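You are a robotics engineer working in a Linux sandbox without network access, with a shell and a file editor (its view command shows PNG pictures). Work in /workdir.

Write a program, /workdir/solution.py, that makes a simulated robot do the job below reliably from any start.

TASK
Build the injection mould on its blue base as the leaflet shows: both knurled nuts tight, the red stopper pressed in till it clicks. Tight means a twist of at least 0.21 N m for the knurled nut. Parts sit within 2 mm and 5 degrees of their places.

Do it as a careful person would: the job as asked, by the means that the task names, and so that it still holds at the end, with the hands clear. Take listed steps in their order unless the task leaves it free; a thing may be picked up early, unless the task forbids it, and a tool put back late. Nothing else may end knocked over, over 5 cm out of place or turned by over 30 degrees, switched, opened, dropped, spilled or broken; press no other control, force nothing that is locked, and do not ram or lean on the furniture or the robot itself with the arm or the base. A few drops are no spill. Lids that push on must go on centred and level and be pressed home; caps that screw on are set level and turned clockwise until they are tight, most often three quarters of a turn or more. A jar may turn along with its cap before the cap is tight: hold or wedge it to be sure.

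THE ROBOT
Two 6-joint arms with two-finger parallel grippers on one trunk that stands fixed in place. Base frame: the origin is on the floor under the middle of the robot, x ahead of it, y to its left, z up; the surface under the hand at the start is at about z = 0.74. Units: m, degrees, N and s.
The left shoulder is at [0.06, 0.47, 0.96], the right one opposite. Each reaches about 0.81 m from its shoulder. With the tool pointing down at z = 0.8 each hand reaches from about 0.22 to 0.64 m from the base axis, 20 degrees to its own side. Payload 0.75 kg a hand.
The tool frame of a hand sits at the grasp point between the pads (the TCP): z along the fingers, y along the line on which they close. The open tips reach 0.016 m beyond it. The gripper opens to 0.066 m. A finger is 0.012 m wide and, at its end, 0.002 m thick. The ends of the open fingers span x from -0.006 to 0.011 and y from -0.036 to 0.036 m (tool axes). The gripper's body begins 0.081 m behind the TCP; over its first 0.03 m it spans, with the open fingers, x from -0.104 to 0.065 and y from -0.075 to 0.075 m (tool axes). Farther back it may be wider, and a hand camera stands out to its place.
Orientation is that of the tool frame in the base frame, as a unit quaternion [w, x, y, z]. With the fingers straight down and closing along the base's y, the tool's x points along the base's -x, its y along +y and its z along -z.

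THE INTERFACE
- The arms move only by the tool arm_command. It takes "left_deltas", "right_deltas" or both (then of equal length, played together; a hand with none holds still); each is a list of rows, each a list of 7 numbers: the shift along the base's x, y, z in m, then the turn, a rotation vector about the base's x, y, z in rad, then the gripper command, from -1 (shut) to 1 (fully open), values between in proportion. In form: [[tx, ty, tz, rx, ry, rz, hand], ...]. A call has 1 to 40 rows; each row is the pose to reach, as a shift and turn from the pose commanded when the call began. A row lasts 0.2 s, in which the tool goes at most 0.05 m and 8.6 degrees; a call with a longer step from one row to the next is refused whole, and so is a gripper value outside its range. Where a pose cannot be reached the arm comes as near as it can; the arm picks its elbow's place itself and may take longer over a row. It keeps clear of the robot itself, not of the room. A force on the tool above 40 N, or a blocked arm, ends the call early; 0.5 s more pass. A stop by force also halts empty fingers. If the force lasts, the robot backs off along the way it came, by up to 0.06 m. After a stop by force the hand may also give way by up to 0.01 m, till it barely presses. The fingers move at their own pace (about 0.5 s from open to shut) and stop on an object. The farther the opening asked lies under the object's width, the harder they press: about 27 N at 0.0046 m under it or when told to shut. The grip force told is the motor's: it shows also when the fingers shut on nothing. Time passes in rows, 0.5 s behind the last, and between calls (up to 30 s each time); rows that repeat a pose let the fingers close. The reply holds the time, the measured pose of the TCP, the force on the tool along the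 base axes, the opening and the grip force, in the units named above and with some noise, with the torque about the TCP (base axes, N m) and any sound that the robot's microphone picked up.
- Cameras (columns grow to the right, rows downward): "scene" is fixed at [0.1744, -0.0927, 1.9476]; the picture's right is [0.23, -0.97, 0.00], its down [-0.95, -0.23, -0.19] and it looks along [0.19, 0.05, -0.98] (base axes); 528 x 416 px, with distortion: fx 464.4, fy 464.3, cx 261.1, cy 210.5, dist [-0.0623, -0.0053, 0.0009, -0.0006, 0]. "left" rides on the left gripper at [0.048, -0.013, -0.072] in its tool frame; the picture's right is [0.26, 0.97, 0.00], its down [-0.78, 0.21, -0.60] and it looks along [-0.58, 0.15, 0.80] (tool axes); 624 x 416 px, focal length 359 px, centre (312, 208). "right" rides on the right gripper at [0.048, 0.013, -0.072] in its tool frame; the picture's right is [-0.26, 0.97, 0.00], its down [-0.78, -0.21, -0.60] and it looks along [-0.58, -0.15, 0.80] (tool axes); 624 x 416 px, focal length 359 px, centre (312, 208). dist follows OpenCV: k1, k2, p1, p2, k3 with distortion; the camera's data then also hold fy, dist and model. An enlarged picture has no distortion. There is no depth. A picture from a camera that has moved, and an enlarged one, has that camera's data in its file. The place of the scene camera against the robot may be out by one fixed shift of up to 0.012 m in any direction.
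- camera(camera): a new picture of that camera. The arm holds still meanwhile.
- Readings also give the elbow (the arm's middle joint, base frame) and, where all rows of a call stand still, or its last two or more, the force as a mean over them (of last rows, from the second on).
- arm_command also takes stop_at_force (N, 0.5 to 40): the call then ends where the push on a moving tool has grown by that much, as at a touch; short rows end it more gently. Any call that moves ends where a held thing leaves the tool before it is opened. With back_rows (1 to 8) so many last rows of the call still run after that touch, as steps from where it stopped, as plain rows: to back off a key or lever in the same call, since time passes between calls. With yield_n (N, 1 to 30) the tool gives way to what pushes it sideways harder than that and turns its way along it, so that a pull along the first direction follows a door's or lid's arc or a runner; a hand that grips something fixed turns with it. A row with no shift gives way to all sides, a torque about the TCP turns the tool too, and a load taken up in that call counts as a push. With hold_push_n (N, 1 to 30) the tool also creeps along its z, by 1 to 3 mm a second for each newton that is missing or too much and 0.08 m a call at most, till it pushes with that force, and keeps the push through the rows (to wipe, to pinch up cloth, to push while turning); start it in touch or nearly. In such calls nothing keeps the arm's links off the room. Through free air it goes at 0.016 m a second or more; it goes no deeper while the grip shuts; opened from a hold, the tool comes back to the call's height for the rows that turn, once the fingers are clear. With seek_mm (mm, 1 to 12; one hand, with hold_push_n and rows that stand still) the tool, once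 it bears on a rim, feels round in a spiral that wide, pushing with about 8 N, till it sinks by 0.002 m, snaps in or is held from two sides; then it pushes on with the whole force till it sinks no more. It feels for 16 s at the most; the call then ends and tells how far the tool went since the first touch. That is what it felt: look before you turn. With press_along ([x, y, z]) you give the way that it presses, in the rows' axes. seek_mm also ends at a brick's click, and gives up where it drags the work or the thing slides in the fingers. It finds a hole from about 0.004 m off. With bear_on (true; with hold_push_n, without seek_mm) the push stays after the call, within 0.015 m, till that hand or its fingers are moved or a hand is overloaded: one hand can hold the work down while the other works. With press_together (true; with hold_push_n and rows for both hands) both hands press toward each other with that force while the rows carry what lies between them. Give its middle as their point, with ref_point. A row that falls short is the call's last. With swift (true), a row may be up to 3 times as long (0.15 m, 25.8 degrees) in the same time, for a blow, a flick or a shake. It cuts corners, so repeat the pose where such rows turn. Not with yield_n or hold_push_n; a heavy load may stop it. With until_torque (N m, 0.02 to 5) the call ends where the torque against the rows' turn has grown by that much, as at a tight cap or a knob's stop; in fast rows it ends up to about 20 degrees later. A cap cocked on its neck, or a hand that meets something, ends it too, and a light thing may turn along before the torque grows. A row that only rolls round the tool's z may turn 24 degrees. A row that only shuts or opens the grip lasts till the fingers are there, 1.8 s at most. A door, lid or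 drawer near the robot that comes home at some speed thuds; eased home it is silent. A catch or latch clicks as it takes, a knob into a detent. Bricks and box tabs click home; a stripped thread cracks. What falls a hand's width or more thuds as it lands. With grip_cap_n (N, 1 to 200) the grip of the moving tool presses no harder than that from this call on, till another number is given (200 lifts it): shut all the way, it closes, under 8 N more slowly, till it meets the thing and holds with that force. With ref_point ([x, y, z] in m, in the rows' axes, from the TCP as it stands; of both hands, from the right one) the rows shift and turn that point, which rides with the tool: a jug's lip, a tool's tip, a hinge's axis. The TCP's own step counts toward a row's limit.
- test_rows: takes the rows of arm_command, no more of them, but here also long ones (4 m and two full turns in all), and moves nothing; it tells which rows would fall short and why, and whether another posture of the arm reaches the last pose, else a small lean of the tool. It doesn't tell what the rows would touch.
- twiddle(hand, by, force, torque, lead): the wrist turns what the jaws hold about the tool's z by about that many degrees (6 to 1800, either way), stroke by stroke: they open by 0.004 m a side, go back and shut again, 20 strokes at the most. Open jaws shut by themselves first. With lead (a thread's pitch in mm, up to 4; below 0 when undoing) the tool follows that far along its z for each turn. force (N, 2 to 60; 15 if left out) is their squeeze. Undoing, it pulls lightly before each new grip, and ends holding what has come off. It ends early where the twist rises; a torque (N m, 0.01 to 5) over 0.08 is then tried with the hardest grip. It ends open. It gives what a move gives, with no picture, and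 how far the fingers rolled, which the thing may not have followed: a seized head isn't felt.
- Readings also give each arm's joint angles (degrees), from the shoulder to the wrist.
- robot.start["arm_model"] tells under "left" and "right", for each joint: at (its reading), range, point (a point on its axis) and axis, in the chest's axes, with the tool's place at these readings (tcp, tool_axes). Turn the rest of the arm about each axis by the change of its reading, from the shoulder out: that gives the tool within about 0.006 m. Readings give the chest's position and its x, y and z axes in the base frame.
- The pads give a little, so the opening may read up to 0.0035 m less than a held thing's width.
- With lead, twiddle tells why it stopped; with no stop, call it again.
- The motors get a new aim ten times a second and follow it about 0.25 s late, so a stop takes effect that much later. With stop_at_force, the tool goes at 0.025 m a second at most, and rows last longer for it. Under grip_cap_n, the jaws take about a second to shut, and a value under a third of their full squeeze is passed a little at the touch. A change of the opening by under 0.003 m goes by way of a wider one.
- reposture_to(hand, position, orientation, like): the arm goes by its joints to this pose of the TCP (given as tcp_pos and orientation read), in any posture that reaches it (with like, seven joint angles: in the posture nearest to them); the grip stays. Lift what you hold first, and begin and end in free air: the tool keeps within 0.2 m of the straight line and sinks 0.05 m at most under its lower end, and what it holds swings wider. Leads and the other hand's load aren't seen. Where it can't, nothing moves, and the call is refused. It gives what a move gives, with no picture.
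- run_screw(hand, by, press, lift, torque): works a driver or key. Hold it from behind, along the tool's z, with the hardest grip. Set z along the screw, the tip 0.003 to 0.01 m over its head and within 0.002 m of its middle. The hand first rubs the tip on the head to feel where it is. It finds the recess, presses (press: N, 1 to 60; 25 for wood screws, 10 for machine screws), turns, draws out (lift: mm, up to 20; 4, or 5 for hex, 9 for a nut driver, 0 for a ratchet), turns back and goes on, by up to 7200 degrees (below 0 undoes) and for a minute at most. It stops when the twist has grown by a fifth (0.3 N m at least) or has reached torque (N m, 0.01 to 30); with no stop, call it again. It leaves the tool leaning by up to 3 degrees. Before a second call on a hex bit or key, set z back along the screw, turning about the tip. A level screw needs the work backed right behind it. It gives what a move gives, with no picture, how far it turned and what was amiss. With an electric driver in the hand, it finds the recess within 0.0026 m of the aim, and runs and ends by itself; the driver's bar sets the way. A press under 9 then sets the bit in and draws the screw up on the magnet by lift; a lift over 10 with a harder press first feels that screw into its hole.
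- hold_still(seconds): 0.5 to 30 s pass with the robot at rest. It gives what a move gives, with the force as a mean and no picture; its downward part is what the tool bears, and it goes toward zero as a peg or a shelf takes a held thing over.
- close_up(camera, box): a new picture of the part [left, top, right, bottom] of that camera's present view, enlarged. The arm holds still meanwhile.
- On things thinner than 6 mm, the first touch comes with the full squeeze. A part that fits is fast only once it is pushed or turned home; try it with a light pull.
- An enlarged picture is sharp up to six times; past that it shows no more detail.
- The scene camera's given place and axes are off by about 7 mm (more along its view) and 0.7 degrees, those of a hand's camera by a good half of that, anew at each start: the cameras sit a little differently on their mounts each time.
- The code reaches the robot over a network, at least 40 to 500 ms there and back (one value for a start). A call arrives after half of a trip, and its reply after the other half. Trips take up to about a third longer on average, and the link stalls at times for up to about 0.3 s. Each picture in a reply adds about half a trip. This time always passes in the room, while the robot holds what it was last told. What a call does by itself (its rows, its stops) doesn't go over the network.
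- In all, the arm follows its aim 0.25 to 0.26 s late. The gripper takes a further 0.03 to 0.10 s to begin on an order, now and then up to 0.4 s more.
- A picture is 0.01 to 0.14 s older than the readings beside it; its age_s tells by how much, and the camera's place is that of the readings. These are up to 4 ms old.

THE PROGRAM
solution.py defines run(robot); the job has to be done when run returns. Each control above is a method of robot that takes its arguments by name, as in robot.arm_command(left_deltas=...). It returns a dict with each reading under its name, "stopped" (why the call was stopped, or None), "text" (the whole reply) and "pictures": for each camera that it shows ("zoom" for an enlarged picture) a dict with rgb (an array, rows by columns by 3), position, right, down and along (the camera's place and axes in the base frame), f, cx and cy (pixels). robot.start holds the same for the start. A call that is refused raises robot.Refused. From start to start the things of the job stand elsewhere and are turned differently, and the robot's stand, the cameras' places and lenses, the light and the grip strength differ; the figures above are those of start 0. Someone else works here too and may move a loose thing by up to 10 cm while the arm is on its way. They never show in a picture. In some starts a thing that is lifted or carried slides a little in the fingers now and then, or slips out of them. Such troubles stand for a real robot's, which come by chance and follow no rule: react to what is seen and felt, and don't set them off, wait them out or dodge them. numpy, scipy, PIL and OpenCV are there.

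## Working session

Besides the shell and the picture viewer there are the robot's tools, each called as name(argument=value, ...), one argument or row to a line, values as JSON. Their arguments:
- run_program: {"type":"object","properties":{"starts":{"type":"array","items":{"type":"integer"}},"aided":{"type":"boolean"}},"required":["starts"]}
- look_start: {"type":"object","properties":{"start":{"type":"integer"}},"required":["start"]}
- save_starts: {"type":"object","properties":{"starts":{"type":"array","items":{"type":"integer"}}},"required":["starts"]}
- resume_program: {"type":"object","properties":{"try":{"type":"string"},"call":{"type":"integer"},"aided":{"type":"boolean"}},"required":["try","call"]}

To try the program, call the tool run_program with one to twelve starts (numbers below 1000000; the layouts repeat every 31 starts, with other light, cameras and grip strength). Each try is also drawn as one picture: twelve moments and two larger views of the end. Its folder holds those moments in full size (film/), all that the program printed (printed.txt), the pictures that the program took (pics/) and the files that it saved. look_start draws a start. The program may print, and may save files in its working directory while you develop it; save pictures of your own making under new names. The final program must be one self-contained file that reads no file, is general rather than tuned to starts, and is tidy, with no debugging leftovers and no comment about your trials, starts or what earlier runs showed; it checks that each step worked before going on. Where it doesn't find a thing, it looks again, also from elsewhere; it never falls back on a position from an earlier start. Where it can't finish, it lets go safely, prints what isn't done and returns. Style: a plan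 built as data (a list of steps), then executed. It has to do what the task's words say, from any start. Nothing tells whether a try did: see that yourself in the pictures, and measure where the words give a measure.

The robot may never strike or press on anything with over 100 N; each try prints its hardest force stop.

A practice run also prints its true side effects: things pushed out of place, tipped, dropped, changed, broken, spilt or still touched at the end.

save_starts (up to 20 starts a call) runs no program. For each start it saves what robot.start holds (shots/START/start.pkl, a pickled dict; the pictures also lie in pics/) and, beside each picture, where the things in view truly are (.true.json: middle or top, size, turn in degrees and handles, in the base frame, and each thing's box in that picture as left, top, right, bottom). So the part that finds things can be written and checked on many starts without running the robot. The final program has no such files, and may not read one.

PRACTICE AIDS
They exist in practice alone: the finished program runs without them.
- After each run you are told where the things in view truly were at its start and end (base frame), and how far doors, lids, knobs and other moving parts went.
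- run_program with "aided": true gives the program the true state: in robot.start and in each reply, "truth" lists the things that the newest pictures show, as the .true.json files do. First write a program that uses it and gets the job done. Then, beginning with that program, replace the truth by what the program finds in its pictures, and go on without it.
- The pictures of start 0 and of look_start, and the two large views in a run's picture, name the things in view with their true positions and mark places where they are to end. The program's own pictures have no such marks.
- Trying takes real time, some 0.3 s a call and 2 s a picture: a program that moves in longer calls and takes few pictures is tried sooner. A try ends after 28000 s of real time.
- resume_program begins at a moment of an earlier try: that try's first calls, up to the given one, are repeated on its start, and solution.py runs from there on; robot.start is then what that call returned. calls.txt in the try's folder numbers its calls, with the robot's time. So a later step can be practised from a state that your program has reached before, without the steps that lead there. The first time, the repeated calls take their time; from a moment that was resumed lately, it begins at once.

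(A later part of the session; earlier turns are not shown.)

```bash
cd /workdir && cat src/l_look.py src/m_hand.py
```

```text
# ---------------------------------------------------------------- looking

# Poses from which an arm surveys the bench: ahead of and inward from its shoulder, height, inward yaw, lean.
SURVEY = ((0.27, 0.02, 1.03, 0, -20), (0.27, 0.20, 1.03, 0, -20), (0.30, 0.34, 1.03, 0, -20), (0.24, 0.40, 1.03, 10, -12),
          (0.36, 0.42, 1.0, 20, 5), (0.38, 0.27, 0.98, -70, 0), (0.45, 0.22, 1.0, 0, -3), (0.46, 0.0, 1.0, 0, -7),
          (0.42, -0.03, 0.98, 80, -10))
MOULD_PRIOR = stiffness(4, 4, 1.5, 0.3, 0.3, 1)


class Watcher:
    """Moves the arms about, and keeps what is known of the bench up to date by their cameras."""

    def __init__(self, robot):
        self.robot, self.arms, self.scene = robot, [], None
        self.asides = itertools.cycle((0, 0.04, -0.04, 0.02, -0.02))  # each survey looks from other places

    def survey(self):
        """Each arm's shots of the whole bench."""
        shots, aside = [[], []], next(self.asides)
        for arm, own in zip(self.arms, shots):
            side, foot = arm.linkage.side, arm.linkage.shoulder * [1, 1, 0]
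            arm.opening = OPEN
            for x, y, z, yaw, lean in SURVEY:
                tool = pose(hand_turn(side * (yaw * DEG - 8 * aside), lean * DEG), foot + [x, side * (y - aside), z])
                arm.follow(arm.timed(arm.line(arm.tool, tool)))
                own.append(arm.shoot())
            arm.follow(arm.timed(arm.line(arm.tool, arm.rest)))
        return shots

    def search_survey(self, shots):
        views = [anchored(arm.sight.view(shot), self.scene.bench) for arm, own in zip(self.arms, shots) for shot in own]
        self.scene.search(views, list(self.scene.missing))

    def take_stock(self):
        """Calibrates arms and cameras on the trays, and finds the parts."""
        self.arms, self.scene = both_arms(self.robot), None
        for arm in self.arms[::-1]:
            arm.reposture(arm.angles(arm.rest))
        shots = self.survey()
        bench = calibrate([arm.sight for arm in self.arms], shots)
        if bench is None:
            raise Trouble("the trays were not made out")
        self.scene = Scene(bench, find_leaflet([arm.sight.view(shot) for arm, own in zip(self.arms, shots) for shot in own], bench.frame))
        self.search_survey(shots)
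        if self.scene.missing:
            self.search_survey([first + second for first, second in zip(shots, self.survey())])

    def need(self, kind):
        """Looks over the whole bench again unless the base, or a loose part of that kind, is known."""
        def known():
            return not self.scene.lacks(kind) or any(part.kind is kind for part in self.scene.loose)

        if not known():
            self.park()
            self.search_survey(self.survey())
        if not known():
            raise Trouble(f"the {kind.name} was not found")

    def look_down(self, place, turn, distance):
        """Looks at a place with the nearer arm, from about that far (degrees) round it."""
        arm = min(self.arms, key=lambda arm: norm(place - arm.linkage.shoulder) + 0.1 * norm(place - arm.tool[:3, 3]))
        eye, outward = arm.sight.mount[:3, 3], heading(place - arm.linkage.shoulder)
        turns, leans = np.mgrid[-105:106:15, -15:31:5].reshape(2, -1)
        tools = np.array([pose(hand_turn(outward + a * DEG, b * DEG), place) for a, b in zip(turns, leans)])
        tools = tools @ shift(distance * unit(eye - 0.03 * Z) - eye)
        costs = tool_costs(arm, tools, OPEN, 0, self.scene.relief()) + np.abs(turns - turn) / 50
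        self.park(arm)
        if costs.min() < NEVER:
            self.travel(arm, tools[costs.argmin()], OPEN)
        return arm

    def look_for(self, part):
        """Looks from three sides about the place where a part went missing."""
        place, views, part.frame = np.r_[part.frame[:2, 3], TABLE + 0.01], [], None
        for turn, least in ((0, None), (75, SURE), (-75, LIKELY)):
            if part in self.scene.missing:
                views.append(anchored(self.look_down(place, turn, 0.32).look(), self.scene.bench))
                if least:
                    self.scene.search(views, [part], least)

    def travel(self, arm, goal, opening=None):
        """Takes the tool to a pose over all that is in the way; the fingers open on the way if there is room for it."""
        relief = self.scene.relief()
        arm.moor()
        if opening is not None and relief.clearance(arm.tool, finger_points(OPEN), 30) > 0.003:
            arm.opening = min(opening, OPEN)
        arm.follow(way_to(arm, goal, relief))
        if opening is not None:
            arm.set_jaws(opening)

    def park(self, but=None):
        for arm in self.arms:
            if arm is not but and norm(gap(arm.tool, arm.rest)[:3]) > 0.03:
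                self.travel(arm, arm.sight.tool(np.r_[arm.angles(arm.rest)[:5], np.clip(arm.q[5], -0.8, 0.8)]))

    def foreseen(self, arm, q):
        """A view with the geometry that the camera has at those readings."""
        return arm.sight.view(Shot(self.robot.start["pictures"][arm.hand], q, arm.width), arm.load)

    def close_view(self, arm, points, border=0.015):
        """A picture enlarged around the points."""
        whole = self.foreseen(arm, arm.q)
        pixels = whole.pixels(points)
        size = np.ptp(pixels, axis=0) + 2 * border * whole.focal / norm(points.mean(0) - whole.eye)
        share = max(*(size / whole.size), 0.25)
        if share > 0.75:
            return arm.look()
        corner = np.clip((pixels.min(0) + pixels.max(0) - share * whole.size) / 2, 0, (1 - share) * whole.size)
        return arm.look(np.r_[corner, corner + share * whole.size])

    def clear_of_things(self, arm, tool, relief=None):
        """The pose, raised as far as it takes to keep the hand and what it holds well off everything."""
        points = np.vstack([arm.cargo, finger_points(round(arm.width, 3)), body_points(arm.linkage.side)])
        return shift(Z * max(0.014 - (relief or self.scene.relief()).clearance(tool, points, 6), 0)) @ tool

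    def vantage(self, arm, over, point):
        """A pose near over from which the camera, past the held part, tells best where a point of the mould is."""
        scene, options = self.scene, []
        mould, relief = scene.mould(), scene.relief()
        lever = np.c_[np.eye(3), skew(scene.base[:3, 3] - point)] * np.array([[1], [1], [0.3]])
        for aside in np.vstack([0 * X, 0.025 * spokes(8), 0.05 * spokes(8), 0.075 * spokes(8)]):
            tool = self.clear_of_things(arm, shift(aside) @ over, relief)
            if not options or tool_costs(arm, tool, 0, 0) < NEVER:
                trace = Trace(self.foreseen(arm, arm.angles(tool)), mould, scene.base, [(arm.held.shape, tool @ arm.grip)])
                slopes = trace.slopes(scene.base)
                spread = np.trace(lever @ np.linalg.solve(slopes.T * trace.weight @ slopes / 6 + MOULD_PRIOR, lever.T))
                options.append((spread + (0.006 * norm(gap(tool, over))) ** 2 + (0.3 * MM) ** 2 * aside.any(), tool))
        note("  vantage", options[0][0] ** 0.5 / MM, min(o[0] for o in options) ** 0.5 / MM, gap(min(options, key=lambda option: option[0])[1], over)[:3] / MM)
        return min(options, key=lambda option: option[0])[1]

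    def confirm(self, arm, part, spread=0.008):
        """Looks at a loose part from nearby and sets its pose right."""
        kind, scene, view = part.kind, self.scene, arm.look()
        screens = nearby(scene.things(part), part.frame[:3, 3], 0.15)
        tilt = 0.7 if np.abs(part.frame[2, :3]).max() > 0.9995 else 4
        found = locate(kind.shape, part.frame, view, stiffness(5, 5, 1, tilt, tilt, 5), spread, screens)
        standing_pin = kind is PIN and part.frame[2, 2] > 0.9  # it mirrors its surroundings, so only its outline tells
        merit = found.score if standing_pin else merit_of(kind, found, [view], Relief(scene.floors + screens))
        note("  confirm", kind.name, merit, gap(found.frame, part.frame) / np.repeat([MM, DEG], 3), view=view.frame, items=[(kind.name, found.frame)])
        if merit < (0.3 if part.fresh or standing_pin else 0.45):
            scene.lose(part)
            raise Trouble(f"the {kind.name} is not where it was")
        part.frame = kind.like(found.frame, part.frame)

    def check_grip(self, arm):
        """Looks how the part lies in the fingers; tells whether it could be made out."""
        kind, turn = arm.held, np.kron(np.eye(2), arm.tool[:3, :3])
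        view, prior = self.close_view(arm, carry(arm.carried, kind.points)), turn @ stiffness(2, 0.5, 1.5, 1.5, 6, 1.5) @ turn.T
        screens = [(self.scene.mould().pegs(), self.scene.base)]
        fits = [locate(kind.shape, arm.carried, view, prior, 0.005, screens)]
        if fits[0].score < 0.62 or norm(gap(fits[0].frame, arm.carried) * [1, 1, 1, 0.04, 0.04, 0.04]) > 2 * MM:
            for sunk, turned in itertools.product((0, 5, 10), (0, -10, 10, -25, 25)):
                guess = shift(-sunk * MM * Z) @ arm.tool @ about(0.7 * TIP, Y * turned * DEG) @ arm.grip
                found = locate(kind.shape, guess, view, prior, 0.005, screens, 1)
                fits.append(found._replace(score=found.score - 0.03))
        found = max(fits, key=lambda f: f.score)
        note("  grip", kind.name, found.score, gap(inv(arm.tool) @ found.frame, arm.grip) / np.repeat([MM, DEG], 3), view=view.frame, items=[(kind.name, found.frame)])
        if found.score > 0.35:
            arm.grip = inv(arm.tool) @ found.frame
        return found.score > 0.35

    def sight_mould(self, arm, screens=(), slightly=False):
        """Sets the mould's pose right by a new picture, which it gives back."""
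        scene, view = self.scene, arm.look()
        screens = [(arm.held.shape, arm.carried)] if arm.held else screens
        if slightly:
            found = fit(scene.mould(), scene.base, [view], stiffness(0.5, 0.5, 0.3, 0.1, 0.1, 0.2), None, screens, (6, 4, 3))
        else:
            found = locate(scene.mould(), scene.standing(), view, MOULD_PRIOR, 0.008, screens)
        note("  mould", found.score, found.support, gap(found.frame, scene.base if slightly else scene.standing()) / np.repeat([MM, DEG], 3), view=view.frame, items=[("mould base", found.frame)] + [(s.kind.name, found.frame @ s.frame) for s in scene.fitted])
        if found.score > 0.35:
            scene.base = found.frame
        elif not slightly:
            scene.lose(Part(BASE, scene.base))
            raise Trouble("the mould is not where it was")
        return view


# ---------------------------------------------------------------- handling

def between_pads(kind, frame):
    """A part's pose in the tool's frame once the closing fingers have centred it and set it square."""
    if kind.round and abs(frame[1, 2]) < 0.7:
        turn = swing(frame[:3, 2], frame[:3, 2] * [1, 0, 1])
    else:
        across = frame[:3, np.abs(frame[1, :3]).argmax()]
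        turn = swing(across, Y * across[1])
    return pose(rot(turn) @ frame[:3, :3], frame[:3, 3] * [1, 0, 1])


def top_of(kind, frame):
    return carry(frame, kind.points)[:, 2].max()


class Handler(Watcher):
    """Takes, puts down and drags things."""

    def approach(self, arm, part, tool, opening):
        """Looks at a part from over a pose, and goes down to that pose as the part truly lies."""
        kind, before = part.kind, part.frame
        up, depth = unit(Z - tool[:3, 1] * tool[2, 1]), top_of(kind, before) - carry(tool, TIP)[2]
        self.park(arm)
        self.travel(arm, shift(up * (depth + 0.022)) @ tool, opening or OPEN)
        self.confirm(arm, part)
        change = gap(part.frame, before)
        if norm(change[:3]) > 0.006 or norm(change[3:]) > 6 * DEG:
            raise Trouble(f"the {kind.name} has moved")
        tool, arm.opening = part.frame @ inv(before) @ tool, min(opening, OPEN)
        arm.settle(shift(up * (depth + 0.006)) @ tool, 2 * MM)
        for _ in range(2):
            arm.glide(tool, 0.25)
            if gap(arm.tool, tool)[2] < 1.8 * MM:
                return
            tool = shift(-MM * Z) @ tool
        if gap(arm.tool, tool)[2] > 2 * MM + max(3 * MM, 0.35 * depth):
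            raise Trouble(f"the fingers did not get down at the {kind.name}")

    def pick(self, part, move):
        arm, kind = move.arm, part.kind
        self.approach(arm, part, move.pick, move.girth + PLAY)
        grip = between_pads(kind, inv(arm.tool) @ part.frame)
        arm.set_jaws(0)
        note("  gripped", kind.name, arm.width / MM, "of", move.girth / MM, arm.reply[arm.hand + "_grasp_force"])
        if not -4.5 * MM < arm.width - move.girth < 2 * MM:
            self.scene.lose(part)
            arm.set_jaws(move.girth + PLAY)
            raise Trouble(f"the fingers missed the {kind.name}")
        self.scene.loose.remove(part)
        arm.held, arm.grip, arm.girth = kind, grip, move.girth

    def open_hand(self, arm, frame):
        """Lets go of the held part, which should come to rest at that pose."""
        self.scene.loose.append(Part(arm.held, frame))
        arm.held = None
        arm.set_jaws(arm.girth + PLAY)
        return self.scene.loose[-1]

    def withdraw(self, arm, part):
        arm.set_jaws(arm.girth + PLAY)
        arm.rise(top_of(part.kind, part.frame) - carry(arm.tool, TIP)[2] + 0.024)
        return part

    def release(self, arm, frame):
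        return self.withdraw(arm, self.open_hand(arm, frame))

    def put_down(self, arm, frame):
        self.travel(arm, shift(0.03 * Z) @ frame @ inv(arm.grip))
        self.check_grip(arm)
        if tool_costs(arm, shift(3 * MM * Z) @ frame[None] @ inv(arm.grip), arm.girth, 0, self.scene.relief(), 70 * DEG)[0] >= NEVER:
            frame = arm.held.resting(arm.carried[:3, :3], np.r_[frame[:2, 3], carry(frame, arm.held.points)[:, 2].min()])
        arm.bring(shift(0.006 * Z) @ frame)
        arm.bring(shift(-0.0015 * Z) @ frame, 0.12)
        self.confirm(arm, self.release(arm, frame))

    def shift_part(self, part, zone):
        """Puts a part somewhere outside a zone; tells whether there was a way to."""
        scene = self.scene
        stations = [Station(part.frame[None], 0.03, 0)] + free_stations(part.kind, scene.bench.frame, scene.relief(part, [zone]))
        move = route(self.arms, part.kind, stations, range(1, len(stations)), scene.relief(part))
        if move:
            self.pick(part, move)
            self.put_down(move.arm, move.frame)
        return move is not None

    def drag_plate(self, part):
        """Draws a plate by one of its holes to where it can be grasped; tells whether there was a way to."""
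        drag = drag_for(self.arms, part.kind, part.frame, self.scene.bench.frame, self.scene.relief(part))
        if drag:
            arm, start, end, frame = drag
            self.approach(arm, part, start, 0)
            before, part.frame = part.frame, frame
            arm.glide(end, 0.2)
            arm.glide(shift(gap(end, arm.tool)[:3] * [0.8, 0.8, 0]) @ end, 0.2)
            arm.follow([arm.q])
            note("  dragged", gap(end, start)[:3] / MM, gap(arm.tool, end)[:3] / MM, gap(frame, before)[5] / DEG)
            arm.glide(shift(0.01 * Z - 0.025 * arm.tool[:3, 2]) @ arm.tool)
            part.fresh = False
            self.scene.lose(part)
            self.look_for(part)
        return drag is not None

    def free_part(self, part):
        """Makes a part easier to grasp; tells whether there was a way to."""
        around = Shape().rod(part.kind.size.max() / MM + 100, 0, 30), shift(part.frame[:3, 3])
        others = sorted(self.scene.loose, key=lambda other: norm(gap(other.frame, part.frame)[:3]))[1:]
        near = [other for other in others if nearby([(other.kind.shape, other.frame)], part.frame[:3, 3], part.kind.size.max() / 2 + 0.04)]
        return self.drag_plate(part) or any(self.shift_part(other, around) for other in near)

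    def draw_base(self):
        """Clears a lane and draws the base by its pillars to where both arms reach it with upright hands."""
        scene = self.scene
        self.need(BASE)
        site = None if scene.placed else scene.best_site(self.arms)
        note("site", None if site is None else site[:3, 3] / MM, "from", scene.base[:3, 3] / MM) if not scene.placed else 0
        if site is not None and any(self.shift_part(part, scene.lane(site)) for part in scene.in_lane(site)):
            return
        if site is not None and all(pillar_hold(arm, scene.standing(), site, scene.relief()) is not None for arm in self.arms):
            holds = {arm: pillar_hold(arm, scene.standing(), site, scene.relief()) for arm in self.arms}
            self.park()
            self.tow({arm: self.grasp_pillar(arm, hold) for arm, hold in holds.items()}, site)
            for arm in self.arms:
                arm.set_jaws(PILLAR + 6 * MM + PLAY)
                arm.glide(shift(0.03 * Z - 0.03 * arm.tool[:3, 2]) @ arm.tool)
            self.sight_mould(arm)
            if norm(gap(scene.base, site)[:2]) > 0.012:
                raise Trouble("the base did not get to its site")
        scene.placed = True

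    def grasp_pillar(self, arm, hold):
        """Takes hold of a pillar at about that pose against the base; gives the pose that came of it."""
        scene = self.scene
        self.travel(arm, shift(0.03 * Z) @ scene.base @ hold @ shift(-0.03 * Z), PILLAR + 6 * MM + PLAY)
        self.sight_mould(arm)
        arm.glide(scene.base @ hold)
        arm.set_jaws(0)
        if abs(arm.width - PILLAR) > 4 * MM:
            raise Trouble("the fingers missed the pillar")
        return inv(scene.standing()) @ arm.tool

    def tow(self, holds, site):
        start, self.scene.base = self.scene.standing(), site
        way = gap(site, start)
        count = int(norm(way[:3]) / 0.012 + norm(way[3:]) / (4 * DEG)) + 4
        shares = (1 - np.cos(np.pi * np.arange(1, count + 1) / count)) / 2
        drive({arm: arm.lead([arm.angles(nudge(start, share * way) @ hold) for share in shares]) for arm, hold in holds.items()})
        for _ in range(3):
            lags = {arm: np.clip(gap(site @ hold, arm.tool)[:3], -0.012, 0.012) * [1, 1, 0] for arm, hold in holds.items()}
            note("  lags", *[lag / MM for lag in lags.values()], *[arm.reply[arm.hand + "_ft_force"] for arm in holds])
            if max(map(norm, lags.values())) < 0.004:
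                break
            drive({arm: [arm.linkage.angles(shift(share * lag) @ arm.linkage.tool(arm.aim)) for share in (0.3, 0.6, 0.9, 0.9)]
                   for arm, lag in lags.items()})
        drive({arm: arm.lead([arm.q] * 2) for arm in holds})

    def recover(self):
        """After a trouble: frees and lifts the hands, puts down what they hold, and looks for what has gone missing."""
        scene = self.scene
        for arm in self.arms:
            if arm.has_lost():
                back = arm.origin - arm.tool[:3, 3]
                scene.lose(Part(arm.held, shift(unit(back) * min(0.1, 0.7 * norm(back))) @ arm.carried))
                arm.held = None
            if not arm.held and arm.opening < arm.width - 2 * MM:
                arm.set_jaws(arm.width + PLAY)
            if arm.adrift or scene.relief().clearance(arm.tool, finger_points(round(arm.width, 3)), 12) < 0.01:
                arm.rise(0.025)
        for arm in self.arms:
            if arm.held:
                stations = free_stations(arm.held, scene.bench.frame, scene.relief())
                frame = cheapest_pose(arm, stations, scene.relief())
                if frame is None:
                    frame = min((station.frames[0] for station in stations), key=lambda frame: norm(gap(frame, arm.rest)[:3]))
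                    frame = arm.held.resting(arm.carried[:3, :3], np.r_[frame[:2, 3], carry(frame, arm.held.points)[:, 2].min()])
                self.put_down(arm, frame)
        for part in list(scene.missing):
            if part.frame is not None:
                self.look_for(part)
```

```bash
cd /workdir && cat src/n_build.py src/z_main.py; cat dev/rec.py
```

```text
# ---------------------------------------------------------------- building

# How far to the side of its aim a part is tried, time after time, where it does not go in.
HOPS = [radius * MM * towards(2.4 * count) for count, radius in enumerate((0, 0, 0, 0.8, 0.8, 0.8, 0, 1.5, 1.5, 1.5, 1.5, 1.5))]
STROKE = 160 * DEG  # the wrist turns a nut from this far back to this far ahead
TWIST = 0.36        # N m at the motor; what its friction leaves of that is well over the 0.21 N m that make a nut tight


class Fitting:
    """A held part on its way down to its seat. Heights are those of its underside over the table, in mm."""

    def __init__(self, scene, arm, seat, frame):
        self.scene, self.arm, self.seat, self.frame = scene, arm, seat, frame
        self.short = round(gap(frame, scene.standing() @ seat.frame)[2] / MM)  # how far over its seat it is let go
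        self.bias = 0.0

    def at(self, height, aside=0 * X):
        return shift(Z * (height + self.bias - self.seat.z) * MM + aside) @ self.seat.kind.like(self.scene.target(self.seat), self.frame)

    @property
    def off(self):
        return gap(self.arm.carried, self.at(0))[:3] / MM

    @property
    def height(self):
        return self.off[2]

    def gauge(self, height, aside):
        """Touches down beside the seat on a face of known height, so as to read heights without bias."""
        self.arm.bring(self.at(height + 4, aside), 0.4)
        self.arm.bring(self.at(height - 4, aside), 0.08)
        note("   gauge", self.off)
        self.bias = np.clip(self.height - height, -2.5, 2.5) * (self.height < height + 3.5)


class Fitter(Handler):
    """Fits the parts into the mould."""

    def next_move(self, part, seat):
        """The part's next move toward a seat, by way of other places if need be, and whether it is the last."""
        relief = self.scene.relief(part)
        stations = [Station(part.frame[None], 0.03, 0)] + seat.stations(self.scene.standing())
        goals = range(1, len(stations))
        move = (route(self.arms, part.kind, stations, goals, relief)
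                or route(self.arms, part.kind, stations + free_stations(part.kind, self.scene.bench.frame, relief), goals, relief))
        return move, move is not None and move.target in goals

    def fetch(self, seat):
        """Gets a part one move nearer to a seat; gives its fitting once the hand holds it right over the seat."""
        scene, kind = self.scene, seat.kind
        self.need(kind)
        parts = sorted((part for part in scene.loose if part.kind is kind), key=lambda part: norm(gap(part.frame, scene.target(seat))[:3]))
        for part in parts:
            move, last = self.next_move(part, seat)
            if move:
                self.pick(part, move)
                return self.line_up(Fitting(scene, move.arm, seat, move.frame)) if last else self.put_down(move.arm, move.frame)
        if not any(self.free_part(part) for part in parts):
            scene.lose(parts[0])
            raise Trouble(f"the {kind.name} cannot be grasped where it lies")

    def line_up(self, job):
        """Takes the held part over its seat, and looks at the grip and the mould on the way."""
        scene, arm, seat, planned = self.scene, job.arm, job.seat, job.arm.grip
        if norm(job.off[:2]) < 4 and job.height < seat.gates[0] - 3:
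            self.check_grip(arm)
            return Fitting(scene, arm, seat, seat.kind.like(job.frame, arm.carried))
        self.travel(arm, self.vantage(arm, job.at(seat.gates[0] + 22) @ inv(arm.grip), scene.target(seat)[:3, 3]))
        self.check_grip(arm)
        self.sight_mould(arm)
        if norm(gap(arm.grip, planned) * [1, 1, 1, 0.04, 0.04, 0.04]) > 3 * MM:
            frame = cheapest_pose(arm, seat.stations(scene.standing()), scene.relief())
            if frame is None:
                raise Trouble(f"the {seat.kind.name} lies badly in the fingers")
            job = Fitting(scene, arm, seat, frame)
        if norm(job.off[:2]) > 8 or norm(gap(arm.carried, job.frame)[3:]) > 10 * DEG:
            self.travel(arm, job.at(seat.gates[0] + 10) @ inv(arm.grip))
        return job

    def look_again(self, arm):
        self.check_grip(arm)
        self.sight_mould(arm, slightly=True)

    def sink(self, job, aim, enough, speed):
        """Lowers the part toward a height. Until it gets low enough, lifts it a little and tries again."""
        arm = job.arm
        for count, aside in enumerate(HOPS):
            arm.bring(job.at(aim, aside), speed)
            note("   sunk", aim, job.off, "OK" if job.height < enough else "BLOCKED")
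            if job.height < enough:
                return
            arm.bring(job.at(job.height + 6, HOPS[(count + 1) % len(HOPS)]), 0.2)
            if count % 3 == 0:
                self.look_again(arm)
        if job.seat.mates in (PIN, CAVITY):
            self.scene.unseat(job.seat.mates)
        raise Trouble(f"the {arm.held.name} does not go in")

    def lower(self, job):
        """Takes the part down through each gate in turn, and on to its seat."""
        rest = job.seat.z + job.short
        floor, aim = rest if job.short else rest - 3, None
        for gate in job.seat.gates:
            if job.height > gate + 8:
                job.arm.bring(job.at(gate + 5), 0.4)
            if job.height > gate - 3.5:
                aim = max(gate - 7, floor)
                self.sink(job, aim, max(gate - 3.5, rest + 2), 0.08)
        if aim != floor or job.height > rest + 2.5:
            self.sink(job, floor, rest + (3.5 if job.short else 2.5), 0.25)

    def verify(self, arm, seat, part, play=3 * MM):
        """Looks whether a part that has been let go sits in its seat, and counts it to the mould if so."""
        scene, kind, start = self.scene, seat.kind, arm.tool
        back = unit((start @ arm.sight.mount)[:3, 2] * [-1, -1, 0])
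        for aside in (0.03 * back + 0.02 * Z if kind.plate else None, 0.02 * back + 0.02 * np.cross(Z, back) + 0.025 * Z):
            if aside is not None:
                self.travel(arm, self.clear_of_things(arm, shift(aside) @ start))
            view = self.sight_mould(arm, [(kind.shape, part.frame)])
            home = kind.like(scene.base @ seat.frame, part.frame)
            screens, prior = [(scene.mould(), scene.base)], stiffness(1, 1, 1.5, 2, 2, 2)
            fits = [locate(kind.shape, shift(Z * lift * MM) @ home, view, prior, 0.003, screens, 1) for lift in (0, 4, 9)]
            found = max(fits, key=lambda f: f.score + 0.04 * (f is fits[0]))
            off = gap(inv(scene.base) @ found.frame, inv(scene.base) @ home)
            note("  seated", kind.name, found.score, off / np.repeat([MM, DEG], 3), view=view.frame, items=[(kind.name, found.frame)])
            astray = norm(off[:2]) + abs(off[5]) * 0.4 * kind.size[0] * kind.plate
            if found.score > 0.35 and astray < play and off[2] < 3 * MM and norm(off[3:5]) < (3 if kind.plate else 6) * DEG:
                return scene.seat(part, seat)
        if found.score > 0.45:
            part.frame, part.fresh = found.frame, True
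        else:
            scene.lose(part)
        raise Trouble(f"the {kind.name} does not sit right")

    def let_go(self, job, **limits):
        self.verify(job.arm, job.seat, self.release(job.arm, job.at(job.seat.z)), **limits)

    def put_in(self, seat):
        if job := self.fetch(seat):
            self.lower(job)
            self.let_go(job)

    def stand_in_recess(self, seat):
        """The recess is so shallow that the hand first feels for the height of its rim."""
        if job := self.fetch(seat):
            job.gauge(seat.gates[0], 0.009 * self.scene.standing()[:3, 1])
            self.lower(job)
            self.let_go(job)

    def lay_centred(self, seat):
        """Nothing guides this plate well, so the hand centres it just over its seat and lets it go there."""
        if job := self.fetch(seat):
            self.lower(job)
            hover = job.height + 3
            job.arm.bring(job.at(hover), 0.2)
            self.look_again(job.arm)
            job.arm.settle(job.at(hover) @ inv(job.arm.grip), 0.4 * MM, 0.058)
            note("   hover", job.off)
            self.let_go(job, play=1.2 * MM)

    def screw_on(self, seat):
        """Sets a nut over its stud, where it rests on the thread, and turns it down until it is tight."""
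        if job := self.fetch(seat):
            arm, stud = job.arm, seat.gates[0]
            if job.height > stud - 3:
                arm.bring(job.at(stud + 5), 0.4)
                self.sink(job, stud - 7, stud - 3.5, 0.08)
                arm.bring(job.at(stud - 10), 0.12)
            nut = self.open_hand(arm, job.at(seat.z))
            tight = any(self.stroke(arm, nut.frame[:3, 3]) for _ in range(12))
            self.withdraw(arm, nut)
            if not tight:
                raise Trouble("the nut does not get tight")
            self.verify(arm, seat, nut)

    def stroke(self, arm, middle):
        """Turns the nut there clockwise by one stroke of the wrist; tells whether it withstood the full twist."""
        arm.set_jaws(arm.girth + PLAY)
        arm.settle(pose(hand_turn(heading(-arm.tool[:3, 0])), middle + TIP[2] * Z), MM)
        arm.moor()
        arm.roll(-STROKE, 22 * DEG)
        arm.set_jaws(0)
        if not arm.roll(STROKE, 10 * DEG, until_torque=0.15):
            return False
        while arm.q[5] < STROKE - 10 * DEG and not arm.roll(min(arm.q[5] + 70 * DEG, STROKE), 2 * DEG, until_torque=TWIST - 0.06):
            pass
        return arm.twist(TWIST)

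    def press_in(self, seat):
        """Puts the stopper's stem into its hole and bears on it ever harder until it is heard to click."""
        if job := self.fetch(seat):
            arm, rim, forces = job.arm, seat.gates[0], [6, 9, 12, 16, 20, 26]
            arm.bring(job.at(rim + 5), 0.4)
            arm.heard = ""
            self.sink(job, rim - 6, rim - 2.5, 0.08)
            while not ("snap" in arm.heard or "click" in arm.heard):
                if not forces:
                    raise Trouble("the stopper does not click")
                arm.bear_down(forces.pop(0))
                note("   pressed", job.off)
            arm.follow([arm.q])
            self.scene.seat(self.release(arm, job.at(seat.z)), seat)


# ---------------------------------------------------------------- the plan

Step = namedtuple("Step", "words act is_done")
TRIES = 14  # how often a step is taken up at most, counting each move that only brings a part nearer


def fitting(words, skill, *seat):
    seat = Seat(*seat)
    return Step(words, functools.partial(skill, seat=seat), lambda scene: seat in scene.fitted)


PLAN = [
    Step("find the trays and the parts", Fitter.take_stock, bool),
    Step("draw the base within easy reach", Fitter.draw_base, lambda scene: scene.placed),
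    fitting("put the first spacer block on its pillar", Fitter.put_in, SPACER, -58, 18, (126, 107, 27)),
    fitting("put the second spacer block on its pillar", Fitter.put_in, SPACER, 58, 18, (126, 107, 27)),
    fitting("put the ejector plate on the guide pins", Fitter.put_in, EJECTOR, 0, 18, (60,)),
    fitting("stand the first ejector pin on its head", Fitter.stand_in_recess, PIN, -17, 24, (28,), EJECTOR),
    fitting("stand the second ejector pin on its head", Fitter.stand_in_recess, PIN, 17, 24, (28,), EJECTOR),
    fitting("put the retainer plate over the pins", Fitter.put_in, RETAINER, 0, 28, (87, 60), PIN),
    fitting("put the first return spring on its guide pin", Fitter.put_in, SPRING, -34, 37.8, (61,)),
    fitting("put the second return spring on its guide pin", Fitter.put_in, SPRING, 34, 37.8, (61,)),
    fitting("put the core plate on the pillars", Fitter.put_in, CORE, 0, 60.8, (126, 107, 87)),
    fitting("put the first core insert into its pocket", Fitter.put_in, INSERT, -17, 68.8, (87, 77), CORE),
    fitting("put the second core insert into its pocket", Fitter.put_in, INSERT, 17, 68.8, (87, 77), CORE),
    fitting("lay the cavity plate on the core plate", Fitter.lay_centred, CAVITY, 0, 76.8, (126, 87)),
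    fitting("put the first guide bush on its pillar", Fitter.put_in, BUSH, -58, 76.8, (126, 107, 97), CAVITY),
    fitting("put the second guide bush on its pillar", Fitter.put_in, BUSH, 58, 76.8, (126, 107, 97), CAVITY),
    fitting("put the top plate on the bushes", Fitter.put_in, TOP, 0, 96.8, (126, 108), BUSH),
    fitting("screw the first knurled nut tight", Fitter.screw_on, NUT, -58, 108.8, (126,)),
    fitting("screw the second knurled nut tight", Fitter.screw_on, NUT, 58, 108.8, (126,)),
    fitting("put the sprue bush into the top plate", Fitter.put_in, SPRUE, 0, 89.8, (109, 97), TOP),
    fitting("put the locating ring round the sprue bush", Fitter.put_in, RING, 0, 108.8, (122,), SPRUE),
    fitting("press the stopper in till it clicks", Fitter.press_in, STOPPER, 0, 114.6, (122,), SPRUE),
]


def open_steps(fitter):
    return [step for step in PLAN if fitter.scene is None or not step.is_done(fitter.scene)]


def attempt(act, fitter):
    """Tells whether an act went through without trouble."""
    try:
        act(fitter)
    except (Trouble, fitter.robot.Refused, np.linalg.LinAlgError) as trouble:
        print("Trouble:", trouble)
        note("TROUBLE", repr(trouble))
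        return False
    return True


def run(robot):
    fitter, tries = Fitter(robot), Counter()
    while (steps := open_steps(fitter)) and tries[steps[0]] < TRIES:
        tries[steps[0]] += 1
        note("STEP", steps[0].words, tries[steps[0]], state=_dump(fitter))
        if not attempt(steps[0].act, fitter) and fitter.scene:
            any(attempt(Fitter.recover, fitter) for _ in range(3))
    note("END", state=_dump(fitter))
    for _ in range(3):
        if fitter.scene is None or attempt(Fitter.recover, fitter) and attempt(Fitter.park, fitter):
            break
    print("\n".join("Not done: " + step.words for step in steps) or "The mould is built.")


import pickle as _pickle, time as _time, traceback as _tb
class _Rec:
    def __init__(s,robot):
        s._r=robot;s.start=robot.start;s.Refused=robot.Refused;s.log=[('start',{},s._strip(robot.start))];s.t=0
    def _strip(s,r):
        r={k:v for k,v in r.items()}
        r['pictures']={c:{k:v for k,v in p.items() if k!='rgb'} for c,p in r.get('pictures',{}).items()};return r
    def __getattr__(s,n):
        def f(**kw):
            try: r=getattr(s._r,n)(**kw)
            except s._r.Refused as e:
                s.log.append((n,kw,str(e)));raise
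            s.log.append((n,kw,s._strip(r)));s.t=r.get('time_s',s.t)
            if r.get('pictures'): _S['pics']+=1
            if r.get('truth'): _S['truth']=r['truth']
            return r
        return f
_S={'pics':0,'notes':[],'lines':[]}
def note(*a,**kw):
    txt=' '.join(np.array2string(x,precision=2,suppress_small=True,max_line_width=300) if isinstance(x,np.ndarray) else '%.2f'%x if isinstance(x,float) else str(x) for x in a)
    r=_S.get('rec')
    _S['lines'].append('%6.1f c%d p%d %s'%(r.t,len(r.log)-1,_S['pics'],txt) if r else txt)
    if _S.get('echo'): print(_S['lines'][-1])
    if kw: _S['notes'].append((len(r.log)-1 if r else 0,_S['pics'],txt,kw))
_run=run
def run(robot):
    r=_S['rec']=_Rec(robot);t=_time.time();c=_time.process_time()
    try: _run(r)
    except Exception: print(_tb.format_exc()[-900:]);note(_tb.format_exc())
    finally:
        note('real %.0f s cpu %.0f s'%(_time.time()-t,_time.process_time()-c))
        _pickle.dump((r.log,_S['notes']),open('log.pkl','wb'));open('notes.txt','w').write('\n'.join(_S['lines'])+'\n')
def _dump(f):
    s=f.scene;P=lambda L:[(p.kind.name,p.frame,p.fresh) for p in L]
    if s is None: return None
    T=_S.get('truth') or [];b=[t for t in T if t['name']=='mould base']
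    if len(s.fitted)>_S.get('n',0):
        for t in T:
            if b and t['name']==list(s.fitted)[-1].kind.name and norm(np.subtract(t['centre'],b[0]['centre'])[:2])<.1: note('  TRUE',t['name'],(np.subtract(t['centre'],b[0]['centre'])@s.standing()[:3,:3])[:2]/MM,(np.array(t['foot_top_z'])-.74)/MM,t['tilt'],t['yaw']-b[0]['yaw'])
    _S['n']=len(s.fitted)
    return _pickle.dumps(dict(arms=[(a.linkage.errors,a.sight.mount,a.sight.backdrop[0],a.adrift,a.opening,a.aim,a.q,a.width) for a in f.arms],bench=(s.bench.frame,s.bench.trays.hulls,s.bench.trays.rods,s.bench.pins),leaflet=s.fixtures[1][1],base=s.base,placed=s.placed,fitted=[(k.kind.name,k.x,v) for k,v in s.fitted.items()],loose=P(s.loose),missing=P(s.missing)))
def _seats(): return [s.act.keywords['seat'] for s in PLAN if hasattr(s.act,'keywords')]
```

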